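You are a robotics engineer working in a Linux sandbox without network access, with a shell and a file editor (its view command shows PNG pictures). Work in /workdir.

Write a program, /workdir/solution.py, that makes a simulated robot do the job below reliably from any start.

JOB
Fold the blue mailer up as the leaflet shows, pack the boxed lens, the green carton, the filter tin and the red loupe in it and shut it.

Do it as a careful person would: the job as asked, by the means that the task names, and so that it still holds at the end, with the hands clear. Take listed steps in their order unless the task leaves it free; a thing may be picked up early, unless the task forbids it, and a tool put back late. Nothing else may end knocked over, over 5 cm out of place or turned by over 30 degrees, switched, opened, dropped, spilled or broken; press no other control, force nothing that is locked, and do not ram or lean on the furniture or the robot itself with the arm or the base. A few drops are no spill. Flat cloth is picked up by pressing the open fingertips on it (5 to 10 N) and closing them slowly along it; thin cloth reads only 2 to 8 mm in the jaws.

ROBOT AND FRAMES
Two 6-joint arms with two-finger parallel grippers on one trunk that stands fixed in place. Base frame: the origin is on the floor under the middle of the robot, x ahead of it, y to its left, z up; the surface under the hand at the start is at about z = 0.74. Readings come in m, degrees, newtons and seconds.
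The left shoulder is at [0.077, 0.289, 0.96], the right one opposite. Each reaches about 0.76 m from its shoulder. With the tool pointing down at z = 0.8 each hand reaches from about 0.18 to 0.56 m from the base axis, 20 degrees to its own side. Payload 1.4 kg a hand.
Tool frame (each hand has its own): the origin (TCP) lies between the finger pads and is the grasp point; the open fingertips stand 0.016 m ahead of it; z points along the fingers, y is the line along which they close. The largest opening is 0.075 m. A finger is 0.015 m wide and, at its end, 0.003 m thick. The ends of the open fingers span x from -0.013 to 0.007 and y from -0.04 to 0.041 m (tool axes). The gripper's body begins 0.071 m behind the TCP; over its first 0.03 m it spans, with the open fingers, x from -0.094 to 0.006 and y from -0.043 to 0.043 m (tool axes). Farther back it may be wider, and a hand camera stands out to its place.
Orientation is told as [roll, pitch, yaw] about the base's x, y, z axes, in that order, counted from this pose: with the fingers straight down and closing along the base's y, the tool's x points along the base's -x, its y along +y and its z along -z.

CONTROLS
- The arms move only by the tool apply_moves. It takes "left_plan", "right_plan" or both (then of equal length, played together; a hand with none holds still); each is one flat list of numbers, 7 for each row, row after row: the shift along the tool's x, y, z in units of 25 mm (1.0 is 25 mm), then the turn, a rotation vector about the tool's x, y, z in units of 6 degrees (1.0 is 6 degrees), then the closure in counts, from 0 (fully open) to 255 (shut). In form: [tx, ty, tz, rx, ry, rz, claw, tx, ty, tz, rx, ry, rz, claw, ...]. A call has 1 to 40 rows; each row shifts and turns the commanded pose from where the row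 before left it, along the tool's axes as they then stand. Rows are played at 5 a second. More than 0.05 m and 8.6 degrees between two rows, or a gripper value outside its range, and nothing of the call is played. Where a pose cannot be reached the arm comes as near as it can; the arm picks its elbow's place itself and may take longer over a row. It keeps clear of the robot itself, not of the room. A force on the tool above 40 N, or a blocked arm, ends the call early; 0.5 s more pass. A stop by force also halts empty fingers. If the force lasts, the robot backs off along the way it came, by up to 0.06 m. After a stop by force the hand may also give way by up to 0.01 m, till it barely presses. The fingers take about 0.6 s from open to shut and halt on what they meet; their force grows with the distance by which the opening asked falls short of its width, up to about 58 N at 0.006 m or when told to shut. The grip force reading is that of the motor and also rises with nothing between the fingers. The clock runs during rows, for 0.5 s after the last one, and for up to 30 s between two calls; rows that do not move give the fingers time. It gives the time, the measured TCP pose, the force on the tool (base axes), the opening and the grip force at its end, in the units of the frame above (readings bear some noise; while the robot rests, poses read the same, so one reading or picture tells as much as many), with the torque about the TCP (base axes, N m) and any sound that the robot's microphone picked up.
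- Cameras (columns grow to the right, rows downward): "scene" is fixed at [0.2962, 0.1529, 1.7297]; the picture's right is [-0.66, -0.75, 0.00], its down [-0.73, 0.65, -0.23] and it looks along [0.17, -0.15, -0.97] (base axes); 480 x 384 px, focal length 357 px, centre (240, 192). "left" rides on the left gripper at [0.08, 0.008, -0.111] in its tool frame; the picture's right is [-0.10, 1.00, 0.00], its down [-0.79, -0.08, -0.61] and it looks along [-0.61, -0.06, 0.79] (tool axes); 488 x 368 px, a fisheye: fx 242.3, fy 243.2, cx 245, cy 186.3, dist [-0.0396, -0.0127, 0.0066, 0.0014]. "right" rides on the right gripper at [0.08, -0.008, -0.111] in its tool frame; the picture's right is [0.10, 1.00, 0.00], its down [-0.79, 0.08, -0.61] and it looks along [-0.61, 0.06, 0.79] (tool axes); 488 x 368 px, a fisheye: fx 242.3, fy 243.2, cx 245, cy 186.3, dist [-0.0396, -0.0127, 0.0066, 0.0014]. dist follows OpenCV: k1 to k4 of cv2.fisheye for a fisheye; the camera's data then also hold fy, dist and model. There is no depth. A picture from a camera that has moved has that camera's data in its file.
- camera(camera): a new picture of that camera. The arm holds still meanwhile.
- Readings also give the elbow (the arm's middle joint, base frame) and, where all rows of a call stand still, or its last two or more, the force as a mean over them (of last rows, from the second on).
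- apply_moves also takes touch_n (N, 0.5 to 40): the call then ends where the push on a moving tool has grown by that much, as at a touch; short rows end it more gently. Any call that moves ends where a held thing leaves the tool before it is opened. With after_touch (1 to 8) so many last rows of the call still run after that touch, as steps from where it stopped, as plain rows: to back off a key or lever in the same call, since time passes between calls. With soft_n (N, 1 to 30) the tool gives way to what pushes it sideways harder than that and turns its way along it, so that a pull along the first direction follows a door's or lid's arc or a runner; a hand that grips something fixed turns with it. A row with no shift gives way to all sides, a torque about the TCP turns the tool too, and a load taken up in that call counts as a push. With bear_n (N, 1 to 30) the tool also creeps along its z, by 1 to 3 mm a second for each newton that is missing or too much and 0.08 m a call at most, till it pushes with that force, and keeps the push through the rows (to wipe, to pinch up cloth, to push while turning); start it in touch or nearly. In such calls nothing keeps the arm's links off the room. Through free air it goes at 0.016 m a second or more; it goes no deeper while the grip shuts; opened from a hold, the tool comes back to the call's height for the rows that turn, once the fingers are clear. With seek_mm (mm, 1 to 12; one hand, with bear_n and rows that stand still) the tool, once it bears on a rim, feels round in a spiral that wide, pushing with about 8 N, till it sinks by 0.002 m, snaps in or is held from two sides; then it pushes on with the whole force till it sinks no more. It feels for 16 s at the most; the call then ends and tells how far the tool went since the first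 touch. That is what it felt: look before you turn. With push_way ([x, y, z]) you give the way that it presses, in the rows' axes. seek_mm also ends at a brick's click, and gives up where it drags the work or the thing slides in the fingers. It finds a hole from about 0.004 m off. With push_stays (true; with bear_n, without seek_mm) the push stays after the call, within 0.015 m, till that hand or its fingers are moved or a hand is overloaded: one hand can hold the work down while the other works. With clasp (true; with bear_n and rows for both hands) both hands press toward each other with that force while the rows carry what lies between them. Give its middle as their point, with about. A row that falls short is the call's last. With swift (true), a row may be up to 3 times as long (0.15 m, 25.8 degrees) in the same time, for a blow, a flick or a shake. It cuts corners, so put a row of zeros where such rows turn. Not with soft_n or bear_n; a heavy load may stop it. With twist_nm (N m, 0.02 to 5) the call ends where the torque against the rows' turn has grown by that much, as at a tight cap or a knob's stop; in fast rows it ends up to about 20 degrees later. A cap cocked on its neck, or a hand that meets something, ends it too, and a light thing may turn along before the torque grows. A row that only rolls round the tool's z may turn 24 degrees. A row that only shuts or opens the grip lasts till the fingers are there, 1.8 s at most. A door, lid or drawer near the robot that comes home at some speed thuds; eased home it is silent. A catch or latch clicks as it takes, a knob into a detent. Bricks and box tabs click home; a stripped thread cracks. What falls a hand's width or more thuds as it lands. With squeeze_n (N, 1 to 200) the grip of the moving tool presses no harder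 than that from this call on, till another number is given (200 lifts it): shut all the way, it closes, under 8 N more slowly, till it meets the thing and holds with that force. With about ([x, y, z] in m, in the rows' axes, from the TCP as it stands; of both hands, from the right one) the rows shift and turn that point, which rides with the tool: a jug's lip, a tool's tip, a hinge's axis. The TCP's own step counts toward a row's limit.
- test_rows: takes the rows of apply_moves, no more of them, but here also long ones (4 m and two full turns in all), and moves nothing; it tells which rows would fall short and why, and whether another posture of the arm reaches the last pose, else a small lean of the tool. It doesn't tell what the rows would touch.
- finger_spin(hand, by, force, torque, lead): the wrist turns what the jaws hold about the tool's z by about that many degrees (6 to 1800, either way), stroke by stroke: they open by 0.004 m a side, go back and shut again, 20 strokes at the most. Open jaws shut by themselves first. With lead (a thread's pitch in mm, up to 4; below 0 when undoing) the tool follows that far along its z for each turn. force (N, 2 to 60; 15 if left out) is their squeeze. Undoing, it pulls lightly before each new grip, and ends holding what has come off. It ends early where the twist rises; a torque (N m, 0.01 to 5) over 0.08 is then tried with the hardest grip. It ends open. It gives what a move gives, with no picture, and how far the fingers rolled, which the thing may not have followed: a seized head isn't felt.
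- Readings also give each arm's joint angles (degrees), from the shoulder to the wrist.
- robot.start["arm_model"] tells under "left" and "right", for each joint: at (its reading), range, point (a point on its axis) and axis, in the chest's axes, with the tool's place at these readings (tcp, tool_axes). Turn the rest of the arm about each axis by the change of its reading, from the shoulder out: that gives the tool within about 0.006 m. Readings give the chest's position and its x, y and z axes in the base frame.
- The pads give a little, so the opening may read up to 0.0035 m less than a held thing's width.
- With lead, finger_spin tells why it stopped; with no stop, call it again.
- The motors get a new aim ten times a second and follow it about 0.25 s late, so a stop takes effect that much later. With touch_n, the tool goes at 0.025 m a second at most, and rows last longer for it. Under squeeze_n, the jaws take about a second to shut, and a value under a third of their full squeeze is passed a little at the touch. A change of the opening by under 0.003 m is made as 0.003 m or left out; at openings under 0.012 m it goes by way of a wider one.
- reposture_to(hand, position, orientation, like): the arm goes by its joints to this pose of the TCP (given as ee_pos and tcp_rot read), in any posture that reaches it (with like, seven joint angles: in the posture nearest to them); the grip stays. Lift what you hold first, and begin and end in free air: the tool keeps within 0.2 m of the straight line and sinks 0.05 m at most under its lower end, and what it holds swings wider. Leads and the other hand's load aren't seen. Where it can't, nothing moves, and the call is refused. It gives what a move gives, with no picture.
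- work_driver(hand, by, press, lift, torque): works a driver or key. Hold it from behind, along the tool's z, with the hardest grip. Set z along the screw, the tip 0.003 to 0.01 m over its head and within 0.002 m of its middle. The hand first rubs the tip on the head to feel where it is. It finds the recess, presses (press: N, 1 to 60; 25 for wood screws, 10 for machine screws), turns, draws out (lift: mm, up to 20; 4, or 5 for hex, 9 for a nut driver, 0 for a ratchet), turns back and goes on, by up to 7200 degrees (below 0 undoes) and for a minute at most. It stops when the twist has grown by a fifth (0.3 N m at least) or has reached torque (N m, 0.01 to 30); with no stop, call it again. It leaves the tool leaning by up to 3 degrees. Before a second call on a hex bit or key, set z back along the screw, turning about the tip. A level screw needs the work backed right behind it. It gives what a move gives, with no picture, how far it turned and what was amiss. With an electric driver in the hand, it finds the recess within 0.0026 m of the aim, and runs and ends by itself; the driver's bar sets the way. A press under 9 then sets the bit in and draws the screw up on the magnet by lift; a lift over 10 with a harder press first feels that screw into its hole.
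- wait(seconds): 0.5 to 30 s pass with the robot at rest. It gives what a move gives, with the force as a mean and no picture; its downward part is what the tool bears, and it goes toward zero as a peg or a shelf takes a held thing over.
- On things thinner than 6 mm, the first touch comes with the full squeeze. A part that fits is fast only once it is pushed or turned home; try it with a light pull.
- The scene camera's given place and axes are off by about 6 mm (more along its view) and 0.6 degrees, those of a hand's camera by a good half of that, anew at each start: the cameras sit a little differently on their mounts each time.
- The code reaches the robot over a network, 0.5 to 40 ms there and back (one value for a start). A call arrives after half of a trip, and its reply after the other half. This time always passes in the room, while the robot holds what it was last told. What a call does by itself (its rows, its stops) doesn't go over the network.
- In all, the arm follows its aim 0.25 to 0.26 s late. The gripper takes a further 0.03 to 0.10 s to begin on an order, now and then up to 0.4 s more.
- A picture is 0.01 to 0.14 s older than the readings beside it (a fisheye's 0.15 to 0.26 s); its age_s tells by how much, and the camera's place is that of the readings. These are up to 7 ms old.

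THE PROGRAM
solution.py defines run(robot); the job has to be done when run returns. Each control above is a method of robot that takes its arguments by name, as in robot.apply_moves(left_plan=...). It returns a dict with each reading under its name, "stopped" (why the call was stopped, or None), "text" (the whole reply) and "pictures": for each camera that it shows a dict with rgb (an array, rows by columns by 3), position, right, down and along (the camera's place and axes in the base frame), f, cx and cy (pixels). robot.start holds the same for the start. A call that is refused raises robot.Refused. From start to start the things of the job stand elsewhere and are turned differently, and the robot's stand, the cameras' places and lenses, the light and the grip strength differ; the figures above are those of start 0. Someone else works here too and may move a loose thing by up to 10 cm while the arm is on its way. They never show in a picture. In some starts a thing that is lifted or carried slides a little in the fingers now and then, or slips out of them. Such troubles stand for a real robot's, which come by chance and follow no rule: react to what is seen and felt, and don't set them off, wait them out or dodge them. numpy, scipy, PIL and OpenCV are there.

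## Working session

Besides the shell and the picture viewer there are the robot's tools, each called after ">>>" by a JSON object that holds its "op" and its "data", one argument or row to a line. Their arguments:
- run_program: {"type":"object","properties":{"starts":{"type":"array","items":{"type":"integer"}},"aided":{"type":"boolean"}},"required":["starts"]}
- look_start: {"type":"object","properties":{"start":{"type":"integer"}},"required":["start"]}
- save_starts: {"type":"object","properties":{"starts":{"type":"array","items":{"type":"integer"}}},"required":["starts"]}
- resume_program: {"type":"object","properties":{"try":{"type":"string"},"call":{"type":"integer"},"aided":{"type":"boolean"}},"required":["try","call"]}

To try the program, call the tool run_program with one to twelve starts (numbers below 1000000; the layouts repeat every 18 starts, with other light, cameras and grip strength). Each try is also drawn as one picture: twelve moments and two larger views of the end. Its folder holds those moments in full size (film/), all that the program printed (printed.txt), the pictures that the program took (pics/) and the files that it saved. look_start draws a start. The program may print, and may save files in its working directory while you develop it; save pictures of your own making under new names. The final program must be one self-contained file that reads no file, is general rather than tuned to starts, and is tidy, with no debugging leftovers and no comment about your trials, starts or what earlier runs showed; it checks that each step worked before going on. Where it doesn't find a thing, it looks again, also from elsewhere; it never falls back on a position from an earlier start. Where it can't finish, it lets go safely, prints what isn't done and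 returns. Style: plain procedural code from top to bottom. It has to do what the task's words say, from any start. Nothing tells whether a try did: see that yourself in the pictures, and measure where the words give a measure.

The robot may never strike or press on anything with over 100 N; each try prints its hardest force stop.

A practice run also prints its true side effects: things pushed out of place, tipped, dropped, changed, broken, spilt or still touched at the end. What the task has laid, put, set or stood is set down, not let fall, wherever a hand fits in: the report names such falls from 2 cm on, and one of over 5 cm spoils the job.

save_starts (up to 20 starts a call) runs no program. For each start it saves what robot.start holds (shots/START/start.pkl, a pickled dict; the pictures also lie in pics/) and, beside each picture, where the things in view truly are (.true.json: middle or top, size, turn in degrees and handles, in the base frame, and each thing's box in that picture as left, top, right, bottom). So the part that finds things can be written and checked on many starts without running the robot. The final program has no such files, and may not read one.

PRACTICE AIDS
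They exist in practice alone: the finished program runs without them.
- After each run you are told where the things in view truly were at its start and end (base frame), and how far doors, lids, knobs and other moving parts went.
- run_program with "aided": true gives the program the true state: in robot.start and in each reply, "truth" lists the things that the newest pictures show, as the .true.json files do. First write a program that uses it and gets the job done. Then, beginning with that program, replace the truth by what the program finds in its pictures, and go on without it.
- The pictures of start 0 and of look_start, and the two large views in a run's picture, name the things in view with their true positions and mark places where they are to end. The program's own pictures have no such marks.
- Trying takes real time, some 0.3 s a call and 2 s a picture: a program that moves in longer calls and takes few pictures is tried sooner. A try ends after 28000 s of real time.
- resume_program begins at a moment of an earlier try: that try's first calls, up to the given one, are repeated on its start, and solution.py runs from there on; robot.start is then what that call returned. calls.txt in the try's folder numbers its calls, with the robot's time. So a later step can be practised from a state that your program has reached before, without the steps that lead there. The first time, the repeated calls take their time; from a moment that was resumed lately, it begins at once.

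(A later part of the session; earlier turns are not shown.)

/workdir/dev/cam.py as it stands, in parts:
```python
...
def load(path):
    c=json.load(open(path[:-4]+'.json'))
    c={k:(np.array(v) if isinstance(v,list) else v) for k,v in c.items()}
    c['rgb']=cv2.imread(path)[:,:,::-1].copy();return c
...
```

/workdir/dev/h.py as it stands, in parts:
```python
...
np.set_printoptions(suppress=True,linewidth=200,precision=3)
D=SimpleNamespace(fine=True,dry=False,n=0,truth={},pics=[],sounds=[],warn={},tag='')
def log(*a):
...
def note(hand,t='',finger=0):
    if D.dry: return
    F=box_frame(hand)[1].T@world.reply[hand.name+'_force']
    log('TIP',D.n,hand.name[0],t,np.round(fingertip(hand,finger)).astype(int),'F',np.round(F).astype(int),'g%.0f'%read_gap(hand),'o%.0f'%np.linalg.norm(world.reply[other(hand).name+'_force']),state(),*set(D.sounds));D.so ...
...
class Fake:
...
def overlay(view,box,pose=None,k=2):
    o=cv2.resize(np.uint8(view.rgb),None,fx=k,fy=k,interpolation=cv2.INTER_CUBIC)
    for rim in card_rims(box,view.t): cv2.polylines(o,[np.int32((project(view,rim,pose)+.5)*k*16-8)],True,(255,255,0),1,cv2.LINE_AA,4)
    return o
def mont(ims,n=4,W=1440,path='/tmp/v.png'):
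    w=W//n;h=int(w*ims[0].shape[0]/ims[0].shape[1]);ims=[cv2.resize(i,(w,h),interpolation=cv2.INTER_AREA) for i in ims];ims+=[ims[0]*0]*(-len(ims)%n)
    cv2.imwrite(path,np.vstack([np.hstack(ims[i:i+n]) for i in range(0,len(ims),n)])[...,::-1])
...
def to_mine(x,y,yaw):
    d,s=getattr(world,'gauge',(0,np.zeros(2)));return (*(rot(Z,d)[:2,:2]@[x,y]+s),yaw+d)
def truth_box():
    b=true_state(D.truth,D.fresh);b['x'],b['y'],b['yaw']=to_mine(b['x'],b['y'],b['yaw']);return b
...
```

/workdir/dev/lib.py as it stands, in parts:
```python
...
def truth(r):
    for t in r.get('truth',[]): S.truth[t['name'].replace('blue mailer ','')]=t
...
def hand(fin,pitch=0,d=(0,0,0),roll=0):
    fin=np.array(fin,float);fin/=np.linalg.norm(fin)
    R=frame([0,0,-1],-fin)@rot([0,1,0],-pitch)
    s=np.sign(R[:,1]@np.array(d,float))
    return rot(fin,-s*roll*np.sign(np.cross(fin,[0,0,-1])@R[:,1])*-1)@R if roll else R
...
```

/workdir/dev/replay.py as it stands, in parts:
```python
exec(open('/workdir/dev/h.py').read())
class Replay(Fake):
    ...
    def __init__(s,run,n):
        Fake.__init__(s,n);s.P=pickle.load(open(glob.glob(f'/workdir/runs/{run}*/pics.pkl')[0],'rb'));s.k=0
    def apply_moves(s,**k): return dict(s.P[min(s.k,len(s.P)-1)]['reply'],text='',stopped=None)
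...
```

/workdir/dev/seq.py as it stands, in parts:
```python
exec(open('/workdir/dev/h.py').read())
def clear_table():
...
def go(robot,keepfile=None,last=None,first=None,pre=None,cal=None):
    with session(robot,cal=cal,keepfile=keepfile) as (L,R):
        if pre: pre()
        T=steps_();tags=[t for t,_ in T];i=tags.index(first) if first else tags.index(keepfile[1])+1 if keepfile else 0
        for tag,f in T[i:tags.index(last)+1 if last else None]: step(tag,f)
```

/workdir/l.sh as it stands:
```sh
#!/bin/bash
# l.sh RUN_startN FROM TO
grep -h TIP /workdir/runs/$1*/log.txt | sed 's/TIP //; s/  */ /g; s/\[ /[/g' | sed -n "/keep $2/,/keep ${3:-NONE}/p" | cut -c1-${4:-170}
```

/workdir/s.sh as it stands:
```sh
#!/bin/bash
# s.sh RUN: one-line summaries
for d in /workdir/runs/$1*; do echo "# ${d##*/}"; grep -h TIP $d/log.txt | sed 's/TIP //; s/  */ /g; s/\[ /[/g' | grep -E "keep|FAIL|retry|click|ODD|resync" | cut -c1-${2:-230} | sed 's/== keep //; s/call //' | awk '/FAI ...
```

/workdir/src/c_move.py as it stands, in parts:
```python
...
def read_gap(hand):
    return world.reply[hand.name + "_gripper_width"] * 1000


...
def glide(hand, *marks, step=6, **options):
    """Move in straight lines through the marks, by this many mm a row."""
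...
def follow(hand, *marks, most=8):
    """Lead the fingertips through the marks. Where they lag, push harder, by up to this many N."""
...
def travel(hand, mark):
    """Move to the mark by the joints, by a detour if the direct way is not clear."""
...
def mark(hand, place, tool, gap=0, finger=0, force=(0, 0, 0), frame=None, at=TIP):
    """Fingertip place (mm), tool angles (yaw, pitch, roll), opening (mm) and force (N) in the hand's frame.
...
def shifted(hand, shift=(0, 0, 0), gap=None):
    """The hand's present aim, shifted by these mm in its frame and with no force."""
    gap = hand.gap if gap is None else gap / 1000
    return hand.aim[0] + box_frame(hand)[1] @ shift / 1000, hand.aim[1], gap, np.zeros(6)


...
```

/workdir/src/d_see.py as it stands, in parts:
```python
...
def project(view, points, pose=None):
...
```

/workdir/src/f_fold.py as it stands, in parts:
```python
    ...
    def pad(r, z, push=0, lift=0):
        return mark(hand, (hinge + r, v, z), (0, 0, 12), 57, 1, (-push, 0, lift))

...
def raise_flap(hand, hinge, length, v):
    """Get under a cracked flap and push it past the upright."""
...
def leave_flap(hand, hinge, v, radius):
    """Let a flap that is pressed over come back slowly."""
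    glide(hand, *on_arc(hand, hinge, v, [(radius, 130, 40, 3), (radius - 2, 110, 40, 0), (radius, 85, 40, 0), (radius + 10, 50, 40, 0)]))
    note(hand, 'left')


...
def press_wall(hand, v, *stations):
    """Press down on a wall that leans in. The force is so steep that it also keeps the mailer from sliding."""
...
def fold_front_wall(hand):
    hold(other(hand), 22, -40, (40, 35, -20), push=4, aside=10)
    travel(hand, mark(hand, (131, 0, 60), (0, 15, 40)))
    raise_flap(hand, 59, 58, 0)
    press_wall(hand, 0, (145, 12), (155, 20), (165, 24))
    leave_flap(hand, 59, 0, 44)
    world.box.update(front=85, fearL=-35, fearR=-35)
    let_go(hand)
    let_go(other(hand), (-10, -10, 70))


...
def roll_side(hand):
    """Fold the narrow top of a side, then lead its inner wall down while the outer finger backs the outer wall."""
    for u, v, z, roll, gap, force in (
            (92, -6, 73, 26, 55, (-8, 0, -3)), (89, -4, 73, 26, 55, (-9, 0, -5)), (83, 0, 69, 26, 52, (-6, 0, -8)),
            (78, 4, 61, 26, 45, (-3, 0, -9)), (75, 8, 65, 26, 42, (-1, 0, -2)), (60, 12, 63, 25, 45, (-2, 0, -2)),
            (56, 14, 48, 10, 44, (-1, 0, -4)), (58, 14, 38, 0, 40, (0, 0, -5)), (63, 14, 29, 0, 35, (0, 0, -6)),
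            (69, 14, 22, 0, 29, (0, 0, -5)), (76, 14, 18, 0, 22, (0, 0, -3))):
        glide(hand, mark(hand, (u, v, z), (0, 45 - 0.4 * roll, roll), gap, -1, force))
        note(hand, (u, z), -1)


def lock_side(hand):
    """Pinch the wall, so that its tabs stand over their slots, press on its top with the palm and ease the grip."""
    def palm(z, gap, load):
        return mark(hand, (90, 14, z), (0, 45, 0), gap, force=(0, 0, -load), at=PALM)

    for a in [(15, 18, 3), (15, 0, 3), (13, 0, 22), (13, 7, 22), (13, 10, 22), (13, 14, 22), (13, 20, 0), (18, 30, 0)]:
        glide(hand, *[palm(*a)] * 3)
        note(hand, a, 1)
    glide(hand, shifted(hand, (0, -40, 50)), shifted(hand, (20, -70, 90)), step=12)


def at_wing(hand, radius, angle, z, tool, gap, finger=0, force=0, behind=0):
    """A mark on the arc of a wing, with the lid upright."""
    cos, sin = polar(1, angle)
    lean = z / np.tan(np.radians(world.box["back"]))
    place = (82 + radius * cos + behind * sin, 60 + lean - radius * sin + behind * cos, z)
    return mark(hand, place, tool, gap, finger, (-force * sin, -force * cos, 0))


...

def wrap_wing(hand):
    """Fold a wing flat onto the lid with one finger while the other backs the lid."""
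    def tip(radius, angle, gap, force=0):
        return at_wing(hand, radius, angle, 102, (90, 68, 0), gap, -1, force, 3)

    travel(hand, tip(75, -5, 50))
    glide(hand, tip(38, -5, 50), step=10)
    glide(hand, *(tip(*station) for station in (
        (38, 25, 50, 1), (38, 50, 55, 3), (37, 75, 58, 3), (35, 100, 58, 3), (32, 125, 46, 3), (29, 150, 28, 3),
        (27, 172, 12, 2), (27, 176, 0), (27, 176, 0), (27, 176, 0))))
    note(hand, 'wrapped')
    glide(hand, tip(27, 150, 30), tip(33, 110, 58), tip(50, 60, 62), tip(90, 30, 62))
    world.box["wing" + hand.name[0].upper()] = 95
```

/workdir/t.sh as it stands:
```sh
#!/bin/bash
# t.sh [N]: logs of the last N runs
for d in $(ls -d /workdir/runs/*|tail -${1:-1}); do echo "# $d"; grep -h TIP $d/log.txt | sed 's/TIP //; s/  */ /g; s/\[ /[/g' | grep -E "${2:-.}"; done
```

```bash
cd /workdir; ./s.sh 096
```

```text
# 096_start0
cal 148 X=553 Y=-23 yaw=78|clear 182 |station 227 |crack 243 front=21|tuck 287 |resync right 5 6|back 321 |resync left 6 4|front 356 |turn 363 X=395 Y=27 tilt=63|
  FAIL Trouble a pose is out of the left arm's reach | travel:207 < hold_lid:222 < bear:11 < <lambda>:34 < step:134 | l:[299. -177. 169.] F[0.4, 0.4, 0.8] q[-13. -3. 119. 54. 91. 1.] r:[412. 3. 173.] F[0.9, -0.9, -1.0] q[-17. -1. 11

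# 096_start1
cal 149 X=426 Y=44 yaw=145|resync right 6 4|clear 195 |station 231 |crack 247 front=12|tuck 287 |resync left 6 5|back 321 |front 359 |turn 368 |bearR 397 back=69 bearR=95 X=389|fearR 422 |screaseR 448 front=88|sideR 464 |
  FAIL Trouble jam | lock:21 < <lambda>:34 < step:134 | l:[74. 59. 94.] F[-0.1, 7.9, 8.7] q[15. 32. 111. 4. 28. -59.] r:[85. 31. 30.] F[-4.7, -13.0, 11.8] q[38. 29. 132. -17. 116. 33.] 

# 096_start14
cal 148 X=431 Y=-122|clear 182 |station 202 |crack 218 front=16|tuck 254 |back 286 |front 316 |turn 323 front=86 back=70|bearR 347 back=70|fearR 366 |screaseR 397 front=86|sideR 412 |
  FAIL Trouble jam | lock:21 < <lambda>:34 < step:134 | l:[73. 59. 95.] F[0.9, 8.6, 10.0] q[13. 34. 108. 7. 23. -60.] r:[86. 26. 29.] F[-5.1, -13.0, 9.7] q[39. 30. 129. -15. 117. 29.] 

# 096_start7
resync right 6 6|cal 149 X=346 Y=-45 yaw=-90|clear 183 |
  ODD 191 stopped in row 7 (left hand): the force on the tool passed its limit at 40 N (the readings are from after the stop); the commanded pose is now the measured one

  retry the left arm was stopped: stopped in row 7 (left hand): the force on the tool passed its limit at 40 N (the readings are from after the stop); the commanded pose is now the measured one

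  retry a pose is out of the left arm's reach
station 231 |crack 247 front=18|tuck 284 |back 317 |front 342 |turn 349 front=85 back=70 tilt=0|bearR 374 back=72|fearR 394 |screaseR 426 front=85 lid=1 bearR=89|sideR 441 |
  FAIL Trouble jam | lock:21 < <lambda>:34 < step:134 | l:[72. 61. 98.] F[-0.8, 7.8, 11.3] q[11. 36. 105. 14. 24. -59.] r:[84. 27. 28.] F[-4.3, -12.0, 10.5] q[42. 28. 132. -21. 117. 30.] 
```

```bash
cd /workdir; ./l.sh 096_start14 fearR | cut -c1-135; ./l.sh 096_start0 back front | cut -c1-135|grep -v "^3.. . *lag [0-3] "
```

```text
== keep fearR call 366 
368 l front [33 -62 45] F [0 0 0] g2 o1 front=80 X=388 tilt=11
371 r lag 2 x[1. -1. 3.] [232 -25 4] F [0 0 0] g0 o1 
374 r lag 4 x[-1. -1. 5.] [208 -22 4] F [4 1 1] g0 o2 front=82 outerR=3 Y=-10 tilt=9
377 r lag 5 x[-4. 1. -2.] [201 -19 22] F [2 0 0] g0 o3 front=83 back=67 outerR=7 topR=6 innerR=6 Y=-6
378 l front [39 -64 20] F [6 0 22] g2 o3 front=91 tilt=0
380 r lag 3 x[-2. 1. -0.] [198 -19 29] F [4 -2 1] g0 o25 outerR=10 topR=9 innerR=9
383 r lag 6 x[-0. -0. -3.] [177 -7 59] F [1 1 0] g0 o25 outerR=25 topR=13 innerR=11
385 r lag 3 x[1. -1. 0.] [157 -9 73] F [2 0 0] g0 o23 outerR=39 topR=12 innerR=9
388 r lag 4 x[2. 0. 0.] [126 -11 89] F [1 0 -1] g0 o23 outerR=63 topR=8 innerR=5
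389 r lag 2 x[1. 0. -0.] [100 -7 96] F [1 -1 -1] g0 o24 outerR=79
390 r lag 2 x[2. -0. 1.] [81 -9 94] F [2 -2 0] g0 o24 outerR=90
391 r lag 2 x[2. -0. 1.] [71 -8 91] F [3 -1 1] g0 o23 bearR=93 topR=19 innerR=12
392 r creased [229 -9 64] F [-1 -1 -1] g0 o24 bearR=91 outerR=46 topR=6 innerR=1
== keep screaseR call 397 front=86
400 l lid [63 62 96] F [2 2 10] g2 o1 back=89 X=394 Y=-10
405 r lag 4 x[3. -0. -1.] [147 -5 54] F [0 1 -1] g10 o11 outerR=58
408 r lag 4 x[1. -1. 1.] [140 -11 54] F [0 0 0] g35 o10 outerR=69
410 r lag 4 x[3. -0. 1.] [128 -10 59] F [0 -1 0] g55 o12 outerR=88
411 r raised [97 -11 73] F [5 -3 1] g55 o10 outerR=90 topR=15 innerR=5
== keep sideR call 412 
413 r (92, 73) [87 -17 69] F [6 -2 2] g55 o12 fearR=97 topR=40 innerR=8
414 r (89, 73) [76 -16 71] F [4 0 3] g55 o12 topR=56
415 r (83, 69) [69 -17 62] F [2 0 2] g52 o10 fearR=95 topR=81
416 r (78, 61) [69 -16 50] F [1 -1 7] g46 o10 fearR=92 topR=97 innerR=20
417 r (75, 65) [69 -4 57] F [0 0 0] g43 o11 fearR=89 outerR=84 topR=93 innerR=13
418 r (60, 63) [56 2 58] F [1 -1 2] g46 o10 outerR=90 topR=86
419 r (56, 48) [72 14 39] F [7 -2 3] g46 o12 tuck=92 topR=94 innerR=49
420 r (58, 38) [81 17 34] F [19 -6 12] g41 o11 tuck=100 topR=98 innerR=62 X=396 Y=-7
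421 r (63, 29) [77 23 32] F [14 -6 12] g36 o12 tuck=103 yaw=-90
422 r (69, 22) [76 28 31] F [15 -5 12] g30 o13 tuck=105
423 r (76, 18) [75 28 31] F [13 -5 10] g23 o13 Y=-5
FAIL Trouble jam | lock:21 < <lambda>:34 < step:134 | l:[73. 59. 95.] F[0.9, 8.6, 10.0] q[13. 34. 108. 7. 23. -60.] r:[86. 26. 29.] F[-
== keep back call 321 
resync left 6 4
332 r lag 6 x[1. 0. -2.] [100 2 22] F [0 0 -2] g0 o26 front=38
337 r lag 4 x[-1. 0. -1.] [77 -4 44] F [5 -1 -2] g0 o24 front=73
340 r lag 6 x[7. -0. 0.] [57 4 50] F [-1 1 0] g0 o25 front=41
343 r lag 4 x[6. -1. 5.] [48 -2 42] F [1 0 -1] g0 o26 
347 r lag 7 x[5. -1. 6.] [26 -3 27] F [1 -1 0] g0 o25 
348 r (165, 24) [39 -22 -1] F [13 -3 32] g0 o24 
349 r left [93 -1 42] F [-1 1 -1] g0 o25 
== keep front call 356 
```

```bash
cd /workdir
cat > /tmp/e.py <<'E'
import sys;sys.path.insert(0,'/workdir/dev');from ed import *
F='src/f_fold.py'
sub(F,"mark(hand, (131, 0, 60), (0, 15, 40)))\n    raise_flap(hand, 59, 58, 0)\n    press_wall(hand, 0,","mark(hand, (131, 24, 60), (0, 15, 40)))\n    raise_flap(hand, 59, 58, 24)\n    press_wall(hand, 24,")
sub(F,"(165, 24))\n    leave_flap(hand, 59, 0, 44)","(165, 24))\n    leave_flap(hand, 59, 24, 44)")
sub(F,"""            (92, -6, 73, 26, 55, (-8, 0, -3)), (89, -4, 73, 26, 55, (-9, 0, -5)), (83, 0, 69, 26, 52, (-6, 0, -8)),
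            (78, 4, 61, 26, 45, (-3, 0, -9)), (75, 8, 65, 26, 42, (-1, 0, -2)), (60, 12, 63, 25, 45, (-2, 0, -2)),
            (56, 14, 48, 10, 44, (-1, 0, -4)), (58, 14, 38, 0, 40, (0, 0, -5)), (63, 14, 29, 0, 35, (0, 0, -6)),
            (69, 14, 22, 0, 29, (0, 0, -5)), (76, 14, 18, 0, 22, (0, 0, -3))):""","""            (92, -6, 73, 26, 55, (-8, 0, -3)), (89, -4, 73, 26, 55, (-9, 0, -5)), (83, 0, 69, 26, 52, (-6, 0, -8)),
            (78, 0, 61, 26, 45, (-3, 0, -9)), (75, -4, 65, 26, 42, (-1, 0, -2)), (60, -10, 63, 25, 45, (-2, 0, -2)),
            (56, -12, 48, 10, 44, (-1, 0, -4)), (58, -12, 38, 0, 40, (0, 0, -5)), (63, -8, 29, 0, 35, (0, 0, -6)),
            (69, 0, 22, 0, 29, (0, 0, -5)), (76, 10, 18, 0, 22, (0, 0, -3))):""")
sub(F,"shifted(hand, (0, -40, 50)), shifted(hand, (20, -70, 90)), step=12)","shifted(hand, (0, -24, 16)), shifted(hand, (0, -40, 50)), shifted(hand, (20, -55, 90)), step=12)")
sub('dev/h.py',"fine=True","fine=False")
E
python3 /tmp/e.py; cat > solution.py <<'E'
exec(open('/workdir/dev/seq.py').read())
def run(robot): go(robot,('096_start14','screaseR'),last='wingR')
if __name__=='__main__': run(Fake(14))
E
cd /tmp && time python3 /workdir/solution.py | cut -c1-200 | sed 's/array//;s/  */ /g;s/near//' | grep -E "lock|FAIL|wing[LR]'," | tr '\n' ' '
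```

```text
  ('lockR', 'r', 'innerR') (-8, ([114, -4, 61]))   ('lockR', 'r', 'bearR') (-3, ([90, 14, 13]))   ('lockR', 'l', 'lid') (-7, ([ 62, 63, 102]))   ('lockR', 'l', 'wingL') (-2, ([ 62, 68, 102]))   ('lockL', 'l', 'innerL') (-10, ([106, 0, 58]))   ('lockL', 'l', 'fearL') (1, ([84, 0, 22]))   ('lockL', 'l', 'bearL') (-8, ([90, 14, 14]))   ('lockL', 'r', 'lid') (-5, ([ 62, 63, 102]))   ('lockL', 'r', 'wingR') (-2, ([ 62, 68, 102]))   ('wingL', 'r', 'front') (-6, ([ 30, -58, 25]))   ('wingL', 'l', 'wingL') (-12, ([ 55, 64, 102]))   ('wingR', 'l', 'front') (-6, ([ 30, -58, 25]))   ('wingR', 'r', 'wingR') (-10, ([ 56, 68, 102])) 
real	0m8.529s
user	0m8.469s
sys	0m0.126s
```

>>> {"op": "resume_program", "data": {
  "try": "096_start14",
  "call": 397,
  "aided": true
}}

```text
start 14: the program ran to its end; ended at 1193 s after 198 calls; force stops 0; side effects: none; picture: runs/097_start14/film.png
truly, at the start (base frame, m): blue mailer middle [0.432, -0.122, 0.741], turned 0.0 degrees; boxed lens middle [0.39, 0.236, 0.753], turned -85.0 degrees; blue mailer inside top [0.432, -0.118, 0.743], turned 0.0 degrees; green carton middle [0.289, 0.302, 0.751], turned -104.0 degrees; filter tin middle [0.349, -0.301, 0.75], turned 94.0 degrees; red loupe middle [0.322, -0.437, 0.754], turned 65.0 degrees; blue mailer left lid wing middle [0.328, 0.054, 0.741], turned to 0.0 degrees (shut 90.0, open 0.0); blue mailer left back ear middle [0.316, -0.035, 0.741], turned to 0.0 degrees (shut 90.0, open 0.0); blue mailer left front ear middle [0.316, -0.209, 0.741], turned to -0.0 degrees (shut 90.0, open 0.0); blue mailer left wall top middle [0.277, -0.122, 0.741], turned to -0.0 degrees (shut 90.0, open 0.0); blue mailer left outer wall middle [0.309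, -0.122, 0.741], turned to -0.0 degrees (shut 90.0, open 0.0); blue mailer left inner wall middle [0.245, -0.122, 0.741], turned to -0.0 degrees (shut 90.0, open 0.0); blue mailer lid middle [0.432, 0.053, 0.741], turned to -0.0 degrees (shut 90.0, open 0.0); blue mailer back wall middle [0.432, -0.034, 0.741], turned to -0.0 degrees (shut 90.0, open 0.0); blue mailer tuck flap middle [0.431, 0.135, 0.741], turned to -0.0 degrees (shut 90.0, open 0.0); blue mailer front wall middle [0.432, -0.21, 0.741], turned to 0.0 degrees (shut 90.0, open 0.0)
truly, at the end (base frame, m): blue mailer middle [0.385, -0.004, 0.741], turned -92.0 degrees; boxed lens middle [0.463, 0.388, 0.753], turned 58.0 degrees; blue mailer inside top [0.389, -0.005, 0.743], turned -92.0 degrees; green carton middle [0.583, 0.386, 0.751], turned 148.0 degrees; filter tin middle [0.502, -0.414, 0.75], turned 144.0 degrees; red loupe middle [0.322, -0.437, 0.754], turned 65.0 degrees; blue mailer left lid wing middle [0.443, 0.094, 0.859], turned to 29.0 degrees (shut 90.0, open 0.0); blue mailer left wall top middle [0.389, 0.086, 0.8], turned to 79.8 degrees (shut 90.0, open 0.0); blue mailer left front ear middle [0.356, 0.087, 0.769], turned to 89.5 degrees (shut 90.0, open 0.0); blue mailer right wall top middle [0.382, -0.095, 0.799], turned to 90.7 degrees (shut 90.0, open 0.0); blue mailer left outer wall middle [0.389, 0.089, 0.771], turned to 89.6 degrees (shut 90.0, open 0.0); blue mailer right lid wing middle [0.425, -0.088, 0.859], turned to 90.7 degrees (shut 90.0, open 0.0); blue mailer left inner wall middle [0.388, 0.082, 0.772], turned to 99.3 degrees (shut 90.0, open 0.0); blue mailer right outer wall middle [0.382, -0.098, 0.771], turned to 89.5 degrees (shut 90.0, open 0.0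); blue mailer left back ear middle [0.422, 0.084, 0.77], turned to 89.5 degrees (shut 90.0, open 0.0); blue mailer right inner wall middle [0.382, -0.091, 0.771], turned to 88.6 degrees (shut 90.0, open 0.0)
truly, parts that move: blue mailer left lid wing turns from 90 (shut) to 0 (open) degrees: 0 at the start, -1.1 to 59.5 on the way, 29 at the end; blue mailer left back ear turns from 90 (shut) to 0 (open) degrees: 0 at the start, 0 to 172 on the way, 89.5 at the end; blue mailer left front ear turns from 90 (shut) to 0 (open) degrees: -0 at the start, -78.9 to 169.8 on the way, 89.5 at the end; blue mailer left wall top turns from 90 (shut) to 0 (open) degrees: -0 at the start, -0.2 to 99.3 on the way, 79.8 at the end; blue mailer left outer wall turns from 90 (shut) to 0 (open) degrees: -0 at the start, -0 to 90.7 on the way, 89.6 at the end; blue mailer left inner wall turns from 90 (shut) to 0 (open) degrees: -0 at the start, -0.1 to 109.9 on the way, 99.3 at the end; blue mailer lid turns from 90 (shut) to 0 (open) degrees: -0 at the start, -1 to 11.4 on the way, -1 at the end; blue mailer back wall turns from 90 (shut) to 0 (open) degrees: -0 at the start, -0.1 to 132.7 on the way, 88 at the end
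```

```bash
cd /workdir; ./t.sh 1 | cut -c1-150
```

```text
# /workdir/runs/097_start14
401 l lid [62 63 98] F [3 2 11] g2 o1 front=85 back=90 tuck=85 fearR=92 bearR=91 outerR=46 topR=6 fearL=-38 X=396 Y=-10 yaw=-91
412 r raised [97 -10 73] F [4 -1 3] g55 o10 outerR=90 topR=14 innerR=4
== keep sideR call 413 
414 r (92, 73) [85 -18 69] F [6 -3 2] g55 o10 fearR=97 bearR=101 topR=47 innerR=8
415 r (89, 73) [72 -18 73] F [3 0 2] g55 o12 topR=56
416 r (83, 69) [68 -18 61] F [1 0 3] g52 o11 fearR=93 bearR=96 topR=83
417 r (78, 61) [69 -18 52] F [1 -1 6] g46 o11 fearR=95 bearR=91 topR=97 innerR=16
418 r (75, 65) [70 -12 61] F [0 -1 2] g43 o11 fearR=91 outerR=82 topR=90 innerR=10
419 r (60, 63) [55 -14 61] F [1 1 1] g46 o11 outerR=90 topR=83
420 r (56, 48) [52 -17 43] F [-1 1 2] g46 o10 fearR=89 bearR=89 outerR=88 topR=96 innerR=24
421 r (58, 38) [59 -18 30] F [0 1 2] g38 o13 topR=98 innerR=41
422 r (63, 29) [63 -21 15] F [0 -1 2] g35 o12 outerR=90 innerR=52
423 r (69, 22) [70 -18 10] F [1 -5 7] g28 o11 innerR=61
ODD 424 stopped in row 2 (right hand): the held thing left the tool; the commanded pose is now the measured one
426 r (76, 18) [77 -15 7] F [0 -8 9] g22 o11 topR=78 innerR=90
ODD 427 stopped in row 3 (right hand): the held thing left the tool; the commanded pose is now the measured one
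429 r (15, 18, 3) [99 3 8] F [-1 0 0] g18 o9 topR=71 innerR=102
430 r (15, 0, 3) [97 3 8] F [0 -2 2] g8 o10 topR=68 innerR=112
431 r (13, 0, 22) [97 4 7] F [0 -7 24] g8 o9 
432 r (13, 7, 22) [97 3 5] F [0 -7 22] g9 o9 topR=79 innerR=101
433 r (13, 10, 22) [98 3 4] F [1 -5 21] g10 o9 front=87 topR=90 innerR=90 heard: click, click click, click
434 r (13, 14, 22) [98 4 4] F [-1 -3 22] g14 o10 innerR=88
435 r (13, 20, 0) [103 8 7] F [1 -1 -1] g20 o9 
436 r (18, 30, 0) [106 10 17] F [0 0 0] g29 o10 
== keep lockR call 442 Y=-12
445 r lid [63 59 101] F [2 -1 12] g2 o1 Y=-8 tilt=3
463 l left [152 -12 86] F [0 1 -1] g0 o14 bearL=172
== keep bearL call 468 tilt=0
472 r front [32 -63 24] F [0 -1 14] g2 o1 front=91 bearL=92 X=393
490 l left [152 -13 87] F [0 0 -1] g0 o14 fearL=92
== keep fearL call 491 
resync left 7 6
494 r front [37 -69 41] F [-1 -1 -2] g2 o1 X=383 Y=-14 yaw=-93 tilt=2
498 r front [36 -68 22] F [8 -3 25] g2 o1 outerL=8 topL=5 innerL=4 X=388 Y=-12 tilt=0
513 l creased [229 -8 65] F [-1 0 -1] g0 o27 outerL=90 topL=7 innerL=1
== keep screaseL call 518 outerL=46
521 r lid [62 58 102] F [3 -1 16] g2 o1 Y=-8
533 l raised [96 -7 75] F [4 0 1] g54 o15 outerL=90 topL=13 tilt=2
== keep sideL call 534 
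535 l (92, 73) [88 -11 71] F [8 -1 4] g54 o15 fearL=98 bearL=98 topL=25 innerL=7 tilt=0
536 l (89, 73) [84 -11 70] F [6 -1 5] g54 o15 topL=38
537 l (83, 69) [76 -11 63] F [2 0 4] g51 o16 topL=83
538 l (78, 61) [71 -13 55] F [0 0 8] g45 o14 fearL=95 bearL=95 topL=99 innerL=12
539 l (75, 65) [71 -10 63] F [0 2 1] g42 o14 fearL=92 bearL=93 outerL=88 topL=87 innerL=6
540 l (60, 63) [57 -13 62] F [2 0 2] g45 o15 outerL=90 topL=86
541 l (56, 48) [50 -18 45] F [1 -1 2] g45 o14 topL=99 innerL=16
542 l (58, 38) [57 -19 30] F [0 0 2] g40 o14 innerL=40
543 l (63, 29) [58 -17 21] F [-1 0 6] g37 o15 innerL=47
544 l (69, 22) [66 -12 15] F [-1 -1 4] g30 o17 innerL=58
ODD 545 stopped in row 2 (left hand): the held thing left the tool; the commanded pose is now the measured one
547 l (76, 18) [75 -4 8] F [-2 0 0] g22 o14 fearL=90 bearL=90 outerL=89 topL=79 innerL=89
548 l (15, 18, 3) [97 -2 5] F [-1 -4 3] g18 o15 topL=74 innerL=97
549 l (15, 0, 3) [96 -1 5] F [1 -6 7] g8 o16 topL=70 innerL=110
550 l (13, 0, 22) [93 -1 3] F [-1 -7 24] g8 o14 X=390
551 l (13, 7, 22) [94 -1 2] F [0 -8 24] g9 o14 topL=73 innerL=107
552 l (13, 10, 22) [96 -2 2] F [0 -7 22] g10 o14 topL=79 innerL=101
553 l (13, 14, 22) [100 -1 2] F [1 -8 24] g14 o15 
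554 l (13, 20, 0) [107 0 5] F [1 -7 6] g20 o15 
555 l (18, 30, 0) [109 14 18] F [1 1 -2] g30 o14 innerL=100
== keep lockL call 561 Y=-5
565 r front [36 -64 19] F [2 -2 18] g2 o1 X=388
568 l turned [92 40 119] F [2 -3 4] g2 o16 wingL=60
572 l wrapped [58 60 98] F [1 0 0] g0 o17 back=88 lid=5 wingL=30
== keep wingL call 578 back=91 lid=2
582 l front [32 -64 21] F [-2 -2 16] g2 o1 X=385
585 r turned [95 36 118] F [0 1 -1] g2 o17 wingR=60
589 r wrapped [60 56 101] F [3 0 2] g6 o17 back=89 wingR=172
== keep wingR call 595 lid=-1 wingR=91
```

```bash
cd /workdir
cat > /tmp/e.py <<'E'
import sys;sys.path.insert(0,'/workdir/dev');from ed import *
F='src/f_fold.py'
sub(F,"(63, -8, 29, 0, 35, (0, 0, -6)),\n            (69, 0, 22, 0, 29, (0, 0, -5)), (76, 10, 18, 0, 22, (0, 0, -3))):","(63, -4, 29, 0, 35, (0, 0, -4)),\n            (69, 6, 22, 0, 29, (0, 0, -3)), (76, 16, 18, 0, 22, (0, 0, -2))):")
sub(F,"""    for a in [(15, 18, 3), (15, 0, 3),""","""    follow(hand, palm(17, 20, 0), palm(17, 20, 0), most=7)
    note(hand, 'palm', 1)
    for a in [(15, 0, 3),""")
sub(F,"mark(hand, (90, 14, z), (0, 45, 0), gap, force=(0, 0, -load), at=PALM)","mark(hand, (90, 18, z), (0, 45, 0), gap, force=(0, load / 10, -load), at=PALM)")
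fun(F,'wrap_wing','''
def wrap_wing(hand):
    """Fold a wing flat onto the lid with one finger while the other backs the lid. Tells whether it then held both."""
    def tip(radius, angle, gap, force=0):
        return at_wing(hand, radius, angle, 114, (90, 68, 0), gap, -1, force, 3)

    travel(hand, tip(75, -5, 50))
    follow(hand, *(tip(*station) for station in (
        (35, -5, 50), (35, 40, 55, 2), (35, 75, 58, 3), (34, 100, 58, 3), (32, 125, 46, 3))), most=4)
    glide(hand, *(tip(*station) for station in ((29, 150, 28, 3), (27, 172, 12, 2), (27, 176, 0), (27, 176, 0), (27, 176, 0))))
    note(hand, 'wrapped')
    doubled = read_gap(hand) > 3.5
    glide(hand, tip(27, 150, 30), tip(33, 110, 58), tip(50, 60, 62), tip(90, 30, 62))
    world.box["wing" + hand.name[0].upper()] = 92 if doubled else 30
    return doubled
''')
E
python3 /tmp/e.py; cat dev/replay.py; cat > dev/views.py <<'E'
exec(open('/workdir/dev/h.py').read())
def load_views(run,cam='scene'):
    out=[]
    for p in pickle.load(open(glob.glob(f'/workdir/runs/{run}*/pics.pkl')[0],'rb')):
        if 'view' not in p or (cam and p['cam'] not in cam): continue
        v=SimpleNamespace(**p['view']);v.rgb=cv2.GaussianBlur(np.float32(p['pic']['rgb']),(0,0),.6);sh=v.rgb.shape[:2]
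        v.free=np.float32(np.unpackbits(p['free'])[:sh[0]*sh[1]].reshape(sh));v.blue=(v.rgb[...,2]-v.rgb[...,0])/(v.rgb.sum(2)+30)
        v.tag,v.n,v.cam,v.prior,v.items,v.raw=p['tag'],p['n'],p['cam'],p['box'],p['items'],p['pic']['rgb'];v.truth=v.true_items=None
        if p['gauge'] and p['truth']:
            world.gauge=p['gauge'];D.truth=p['all'];D.fresh={t['name'].replace('blue mailer ','') for t in p['truth']};v.truth=truth_box();v.fresh=D.fresh
            v.true_items={n:to_mine(*D.truth[n]['centre'][:2],D.truth[n]['yaw']) for n in ITEMS if n in D.truth}
        out.append(v)
    return out
def crop(v,box,k=4,r=85):
    c=np.int32(project(v,np.array([v.truth['x'],v.truth['y'],.78])));o=overlay(v,box,k=k) if box else cv2.resize(v.raw,None,fx=k,fy=k,interpolation=cv2.INTER_CUBIC)
    o=np.pad(o,((r*k,r*k),(r*k,r*k),(0,0)));return o[c[1]*k:(c[1]+2*r)*k,c[0]*k:(c[0]+2*r)*k]
E
cat > /tmp/t.py <<'E'
exec(open('/workdir/dev/views.py').read())
V=[v for v in load_views('096_start14')+load_views('097_start14') if v.tag in('front','turn','bearR','screaseR','lockR','screaseL','lockL','wingR')]
print([v.tag for v in V]);mont([crop(v,None) for v in V],4,1400)
E
python3 /tmp/t.py
```

```text
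exec(open('/workdir/dev/h.py').read())
class Replay(Fake):
    """feeds the pictures (and the readings beside them) of a run"""
    def __init__(s,run,n):
        Fake.__init__(s,n);s.P=pickle.load(open(glob.glob(f'/workdir/runs/{run}*/pics.pkl')[0],'rb'));s.k=0
    def apply_moves(s,**k): return dict(s.P[min(s.k,len(s.P)-1)]['reply'],text='',stopped=None)
    def camera(s,camera):
        p=s.P[s.k];s.k+=1;assert p['cam']==camera,(p['cam'],camera)
        return dict(pictures={camera:p['pic']})
['front', 'turn', 'bearR', 'screaseR', 'lockR', 'screaseL', 'lockL', 'wingR']
```

View /tmp/v.png

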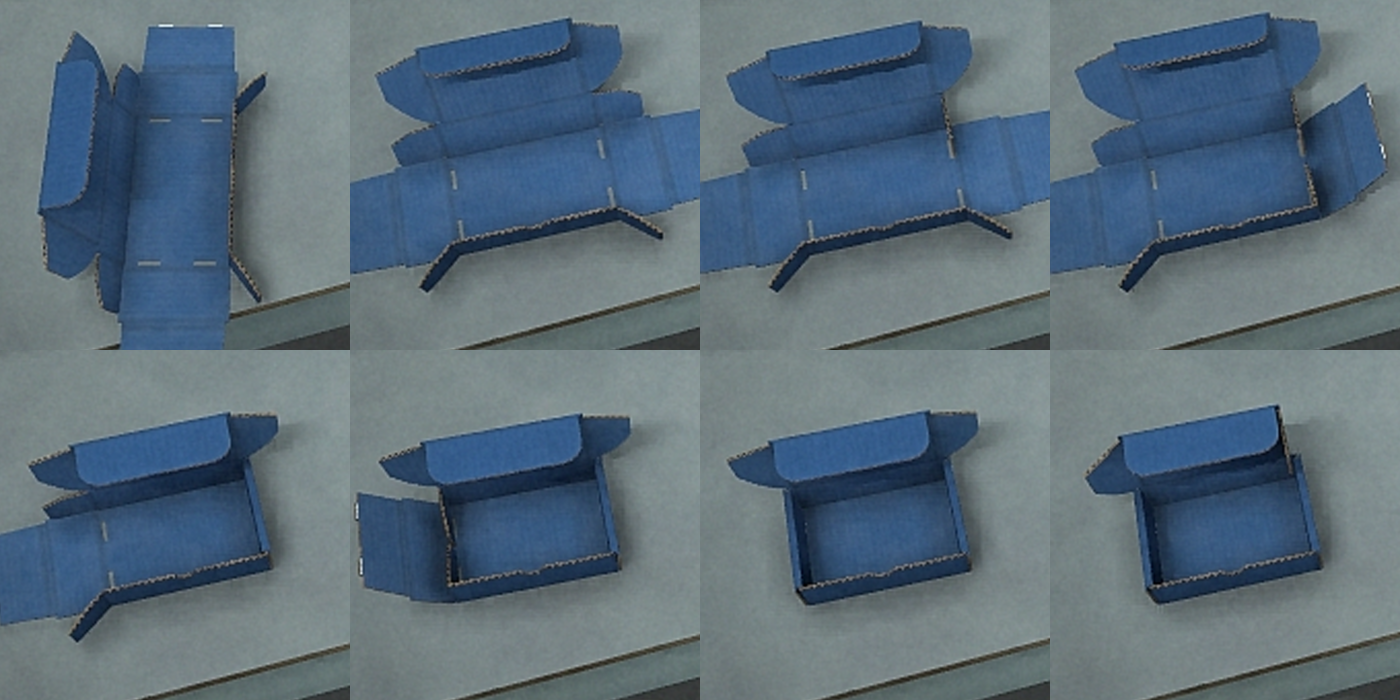

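```bash
cd /workdir; wc -l src/*.py dev/*.py; cat dev/views.py
```

```text
   185 src/a_arm.py
    83 src/b_blank.py
   272 src/c_move.py
   203 src/d_see.py
   115 src/e_start.py
   101 src/e_tpush.py
   323 src/f_fold.py
   112 src/g_pack.py
    39 dev/cal.py
    26 dev/cam.py
    22 dev/col.py
     8 dev/ed.py
    14 dev/geo.py
     9 dev/grid.py
   183 dev/h.py
    42 dev/kin.py
   235 dev/lib.py
    38 dev/model.py
    17 dev/mont.py
    29 dev/ops.py
    26 dev/opt.py
     9 dev/replay.py
    10 dev/s_folds.py
    40 dev/seq.py
    12 dev/show.py
    42 dev/side_t.py
    13 dev/t.py
    16 dev/views.py
    52 dev/vis0.py
  2276 total
exec(open('/workdir/dev/h.py').read())
def load_views(run,cam='scene'):
    out=[]
    for p in pickle.load(open(glob.glob(f'/workdir/runs/{run}*/pics.pkl')[0],'rb')):
        if 'view' not in p or (cam and p['cam'] not in cam): continue
        v=SimpleNamespace(**p['view']);v.rgb=cv2.GaussianBlur(np.float32(p['pic']['rgb']),(0,0),.6);sh=v.rgb.shape[:2]
        v.free=np.float32(np.unpackbits(p['free'])[:sh[0]*sh[1]].reshape(sh));v.blue=(v.rgb[...,2]-v.rgb[...,0])/(v.rgb.sum(2)+30)
        v.tag,v.n,v.cam,v.prior,v.items,v.raw=p['tag'],p['n'],p['cam'],p['box'],p['items'],p['pic']['rgb'];v.truth=v.true_items=None
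        if p['gauge'] and p['truth']:
            world.gauge=p['gauge'];D.truth=p['all'];D.fresh={t['name'].replace('blue mailer ','') for t in p['truth']};v.truth=truth_box();v.fresh=D.fresh
            v.true_items={n:to_mine(*D.truth[n]['centre'][:2],D.truth[n]['yaw']) for n in ITEMS if n in D.truth}
        out.append(v)
    return out
def crop(v,box,k=4,r=85):
    c=np.int32(project(v,np.array([v.truth['x'],v.truth['y'],.78])));o=overlay(v,box,k=k) if box else cv2.resize(v.raw,None,fx=k,fy=k,interpolation=cv2.INTER_CUBIC)
    o=np.pad(o,((r*k,r*k),(r*k,r*k),(0,0)));return o[c[1]*k:(c[1]+2*r)*k,c[0]*k:(c[0]+2*r)*k]
```

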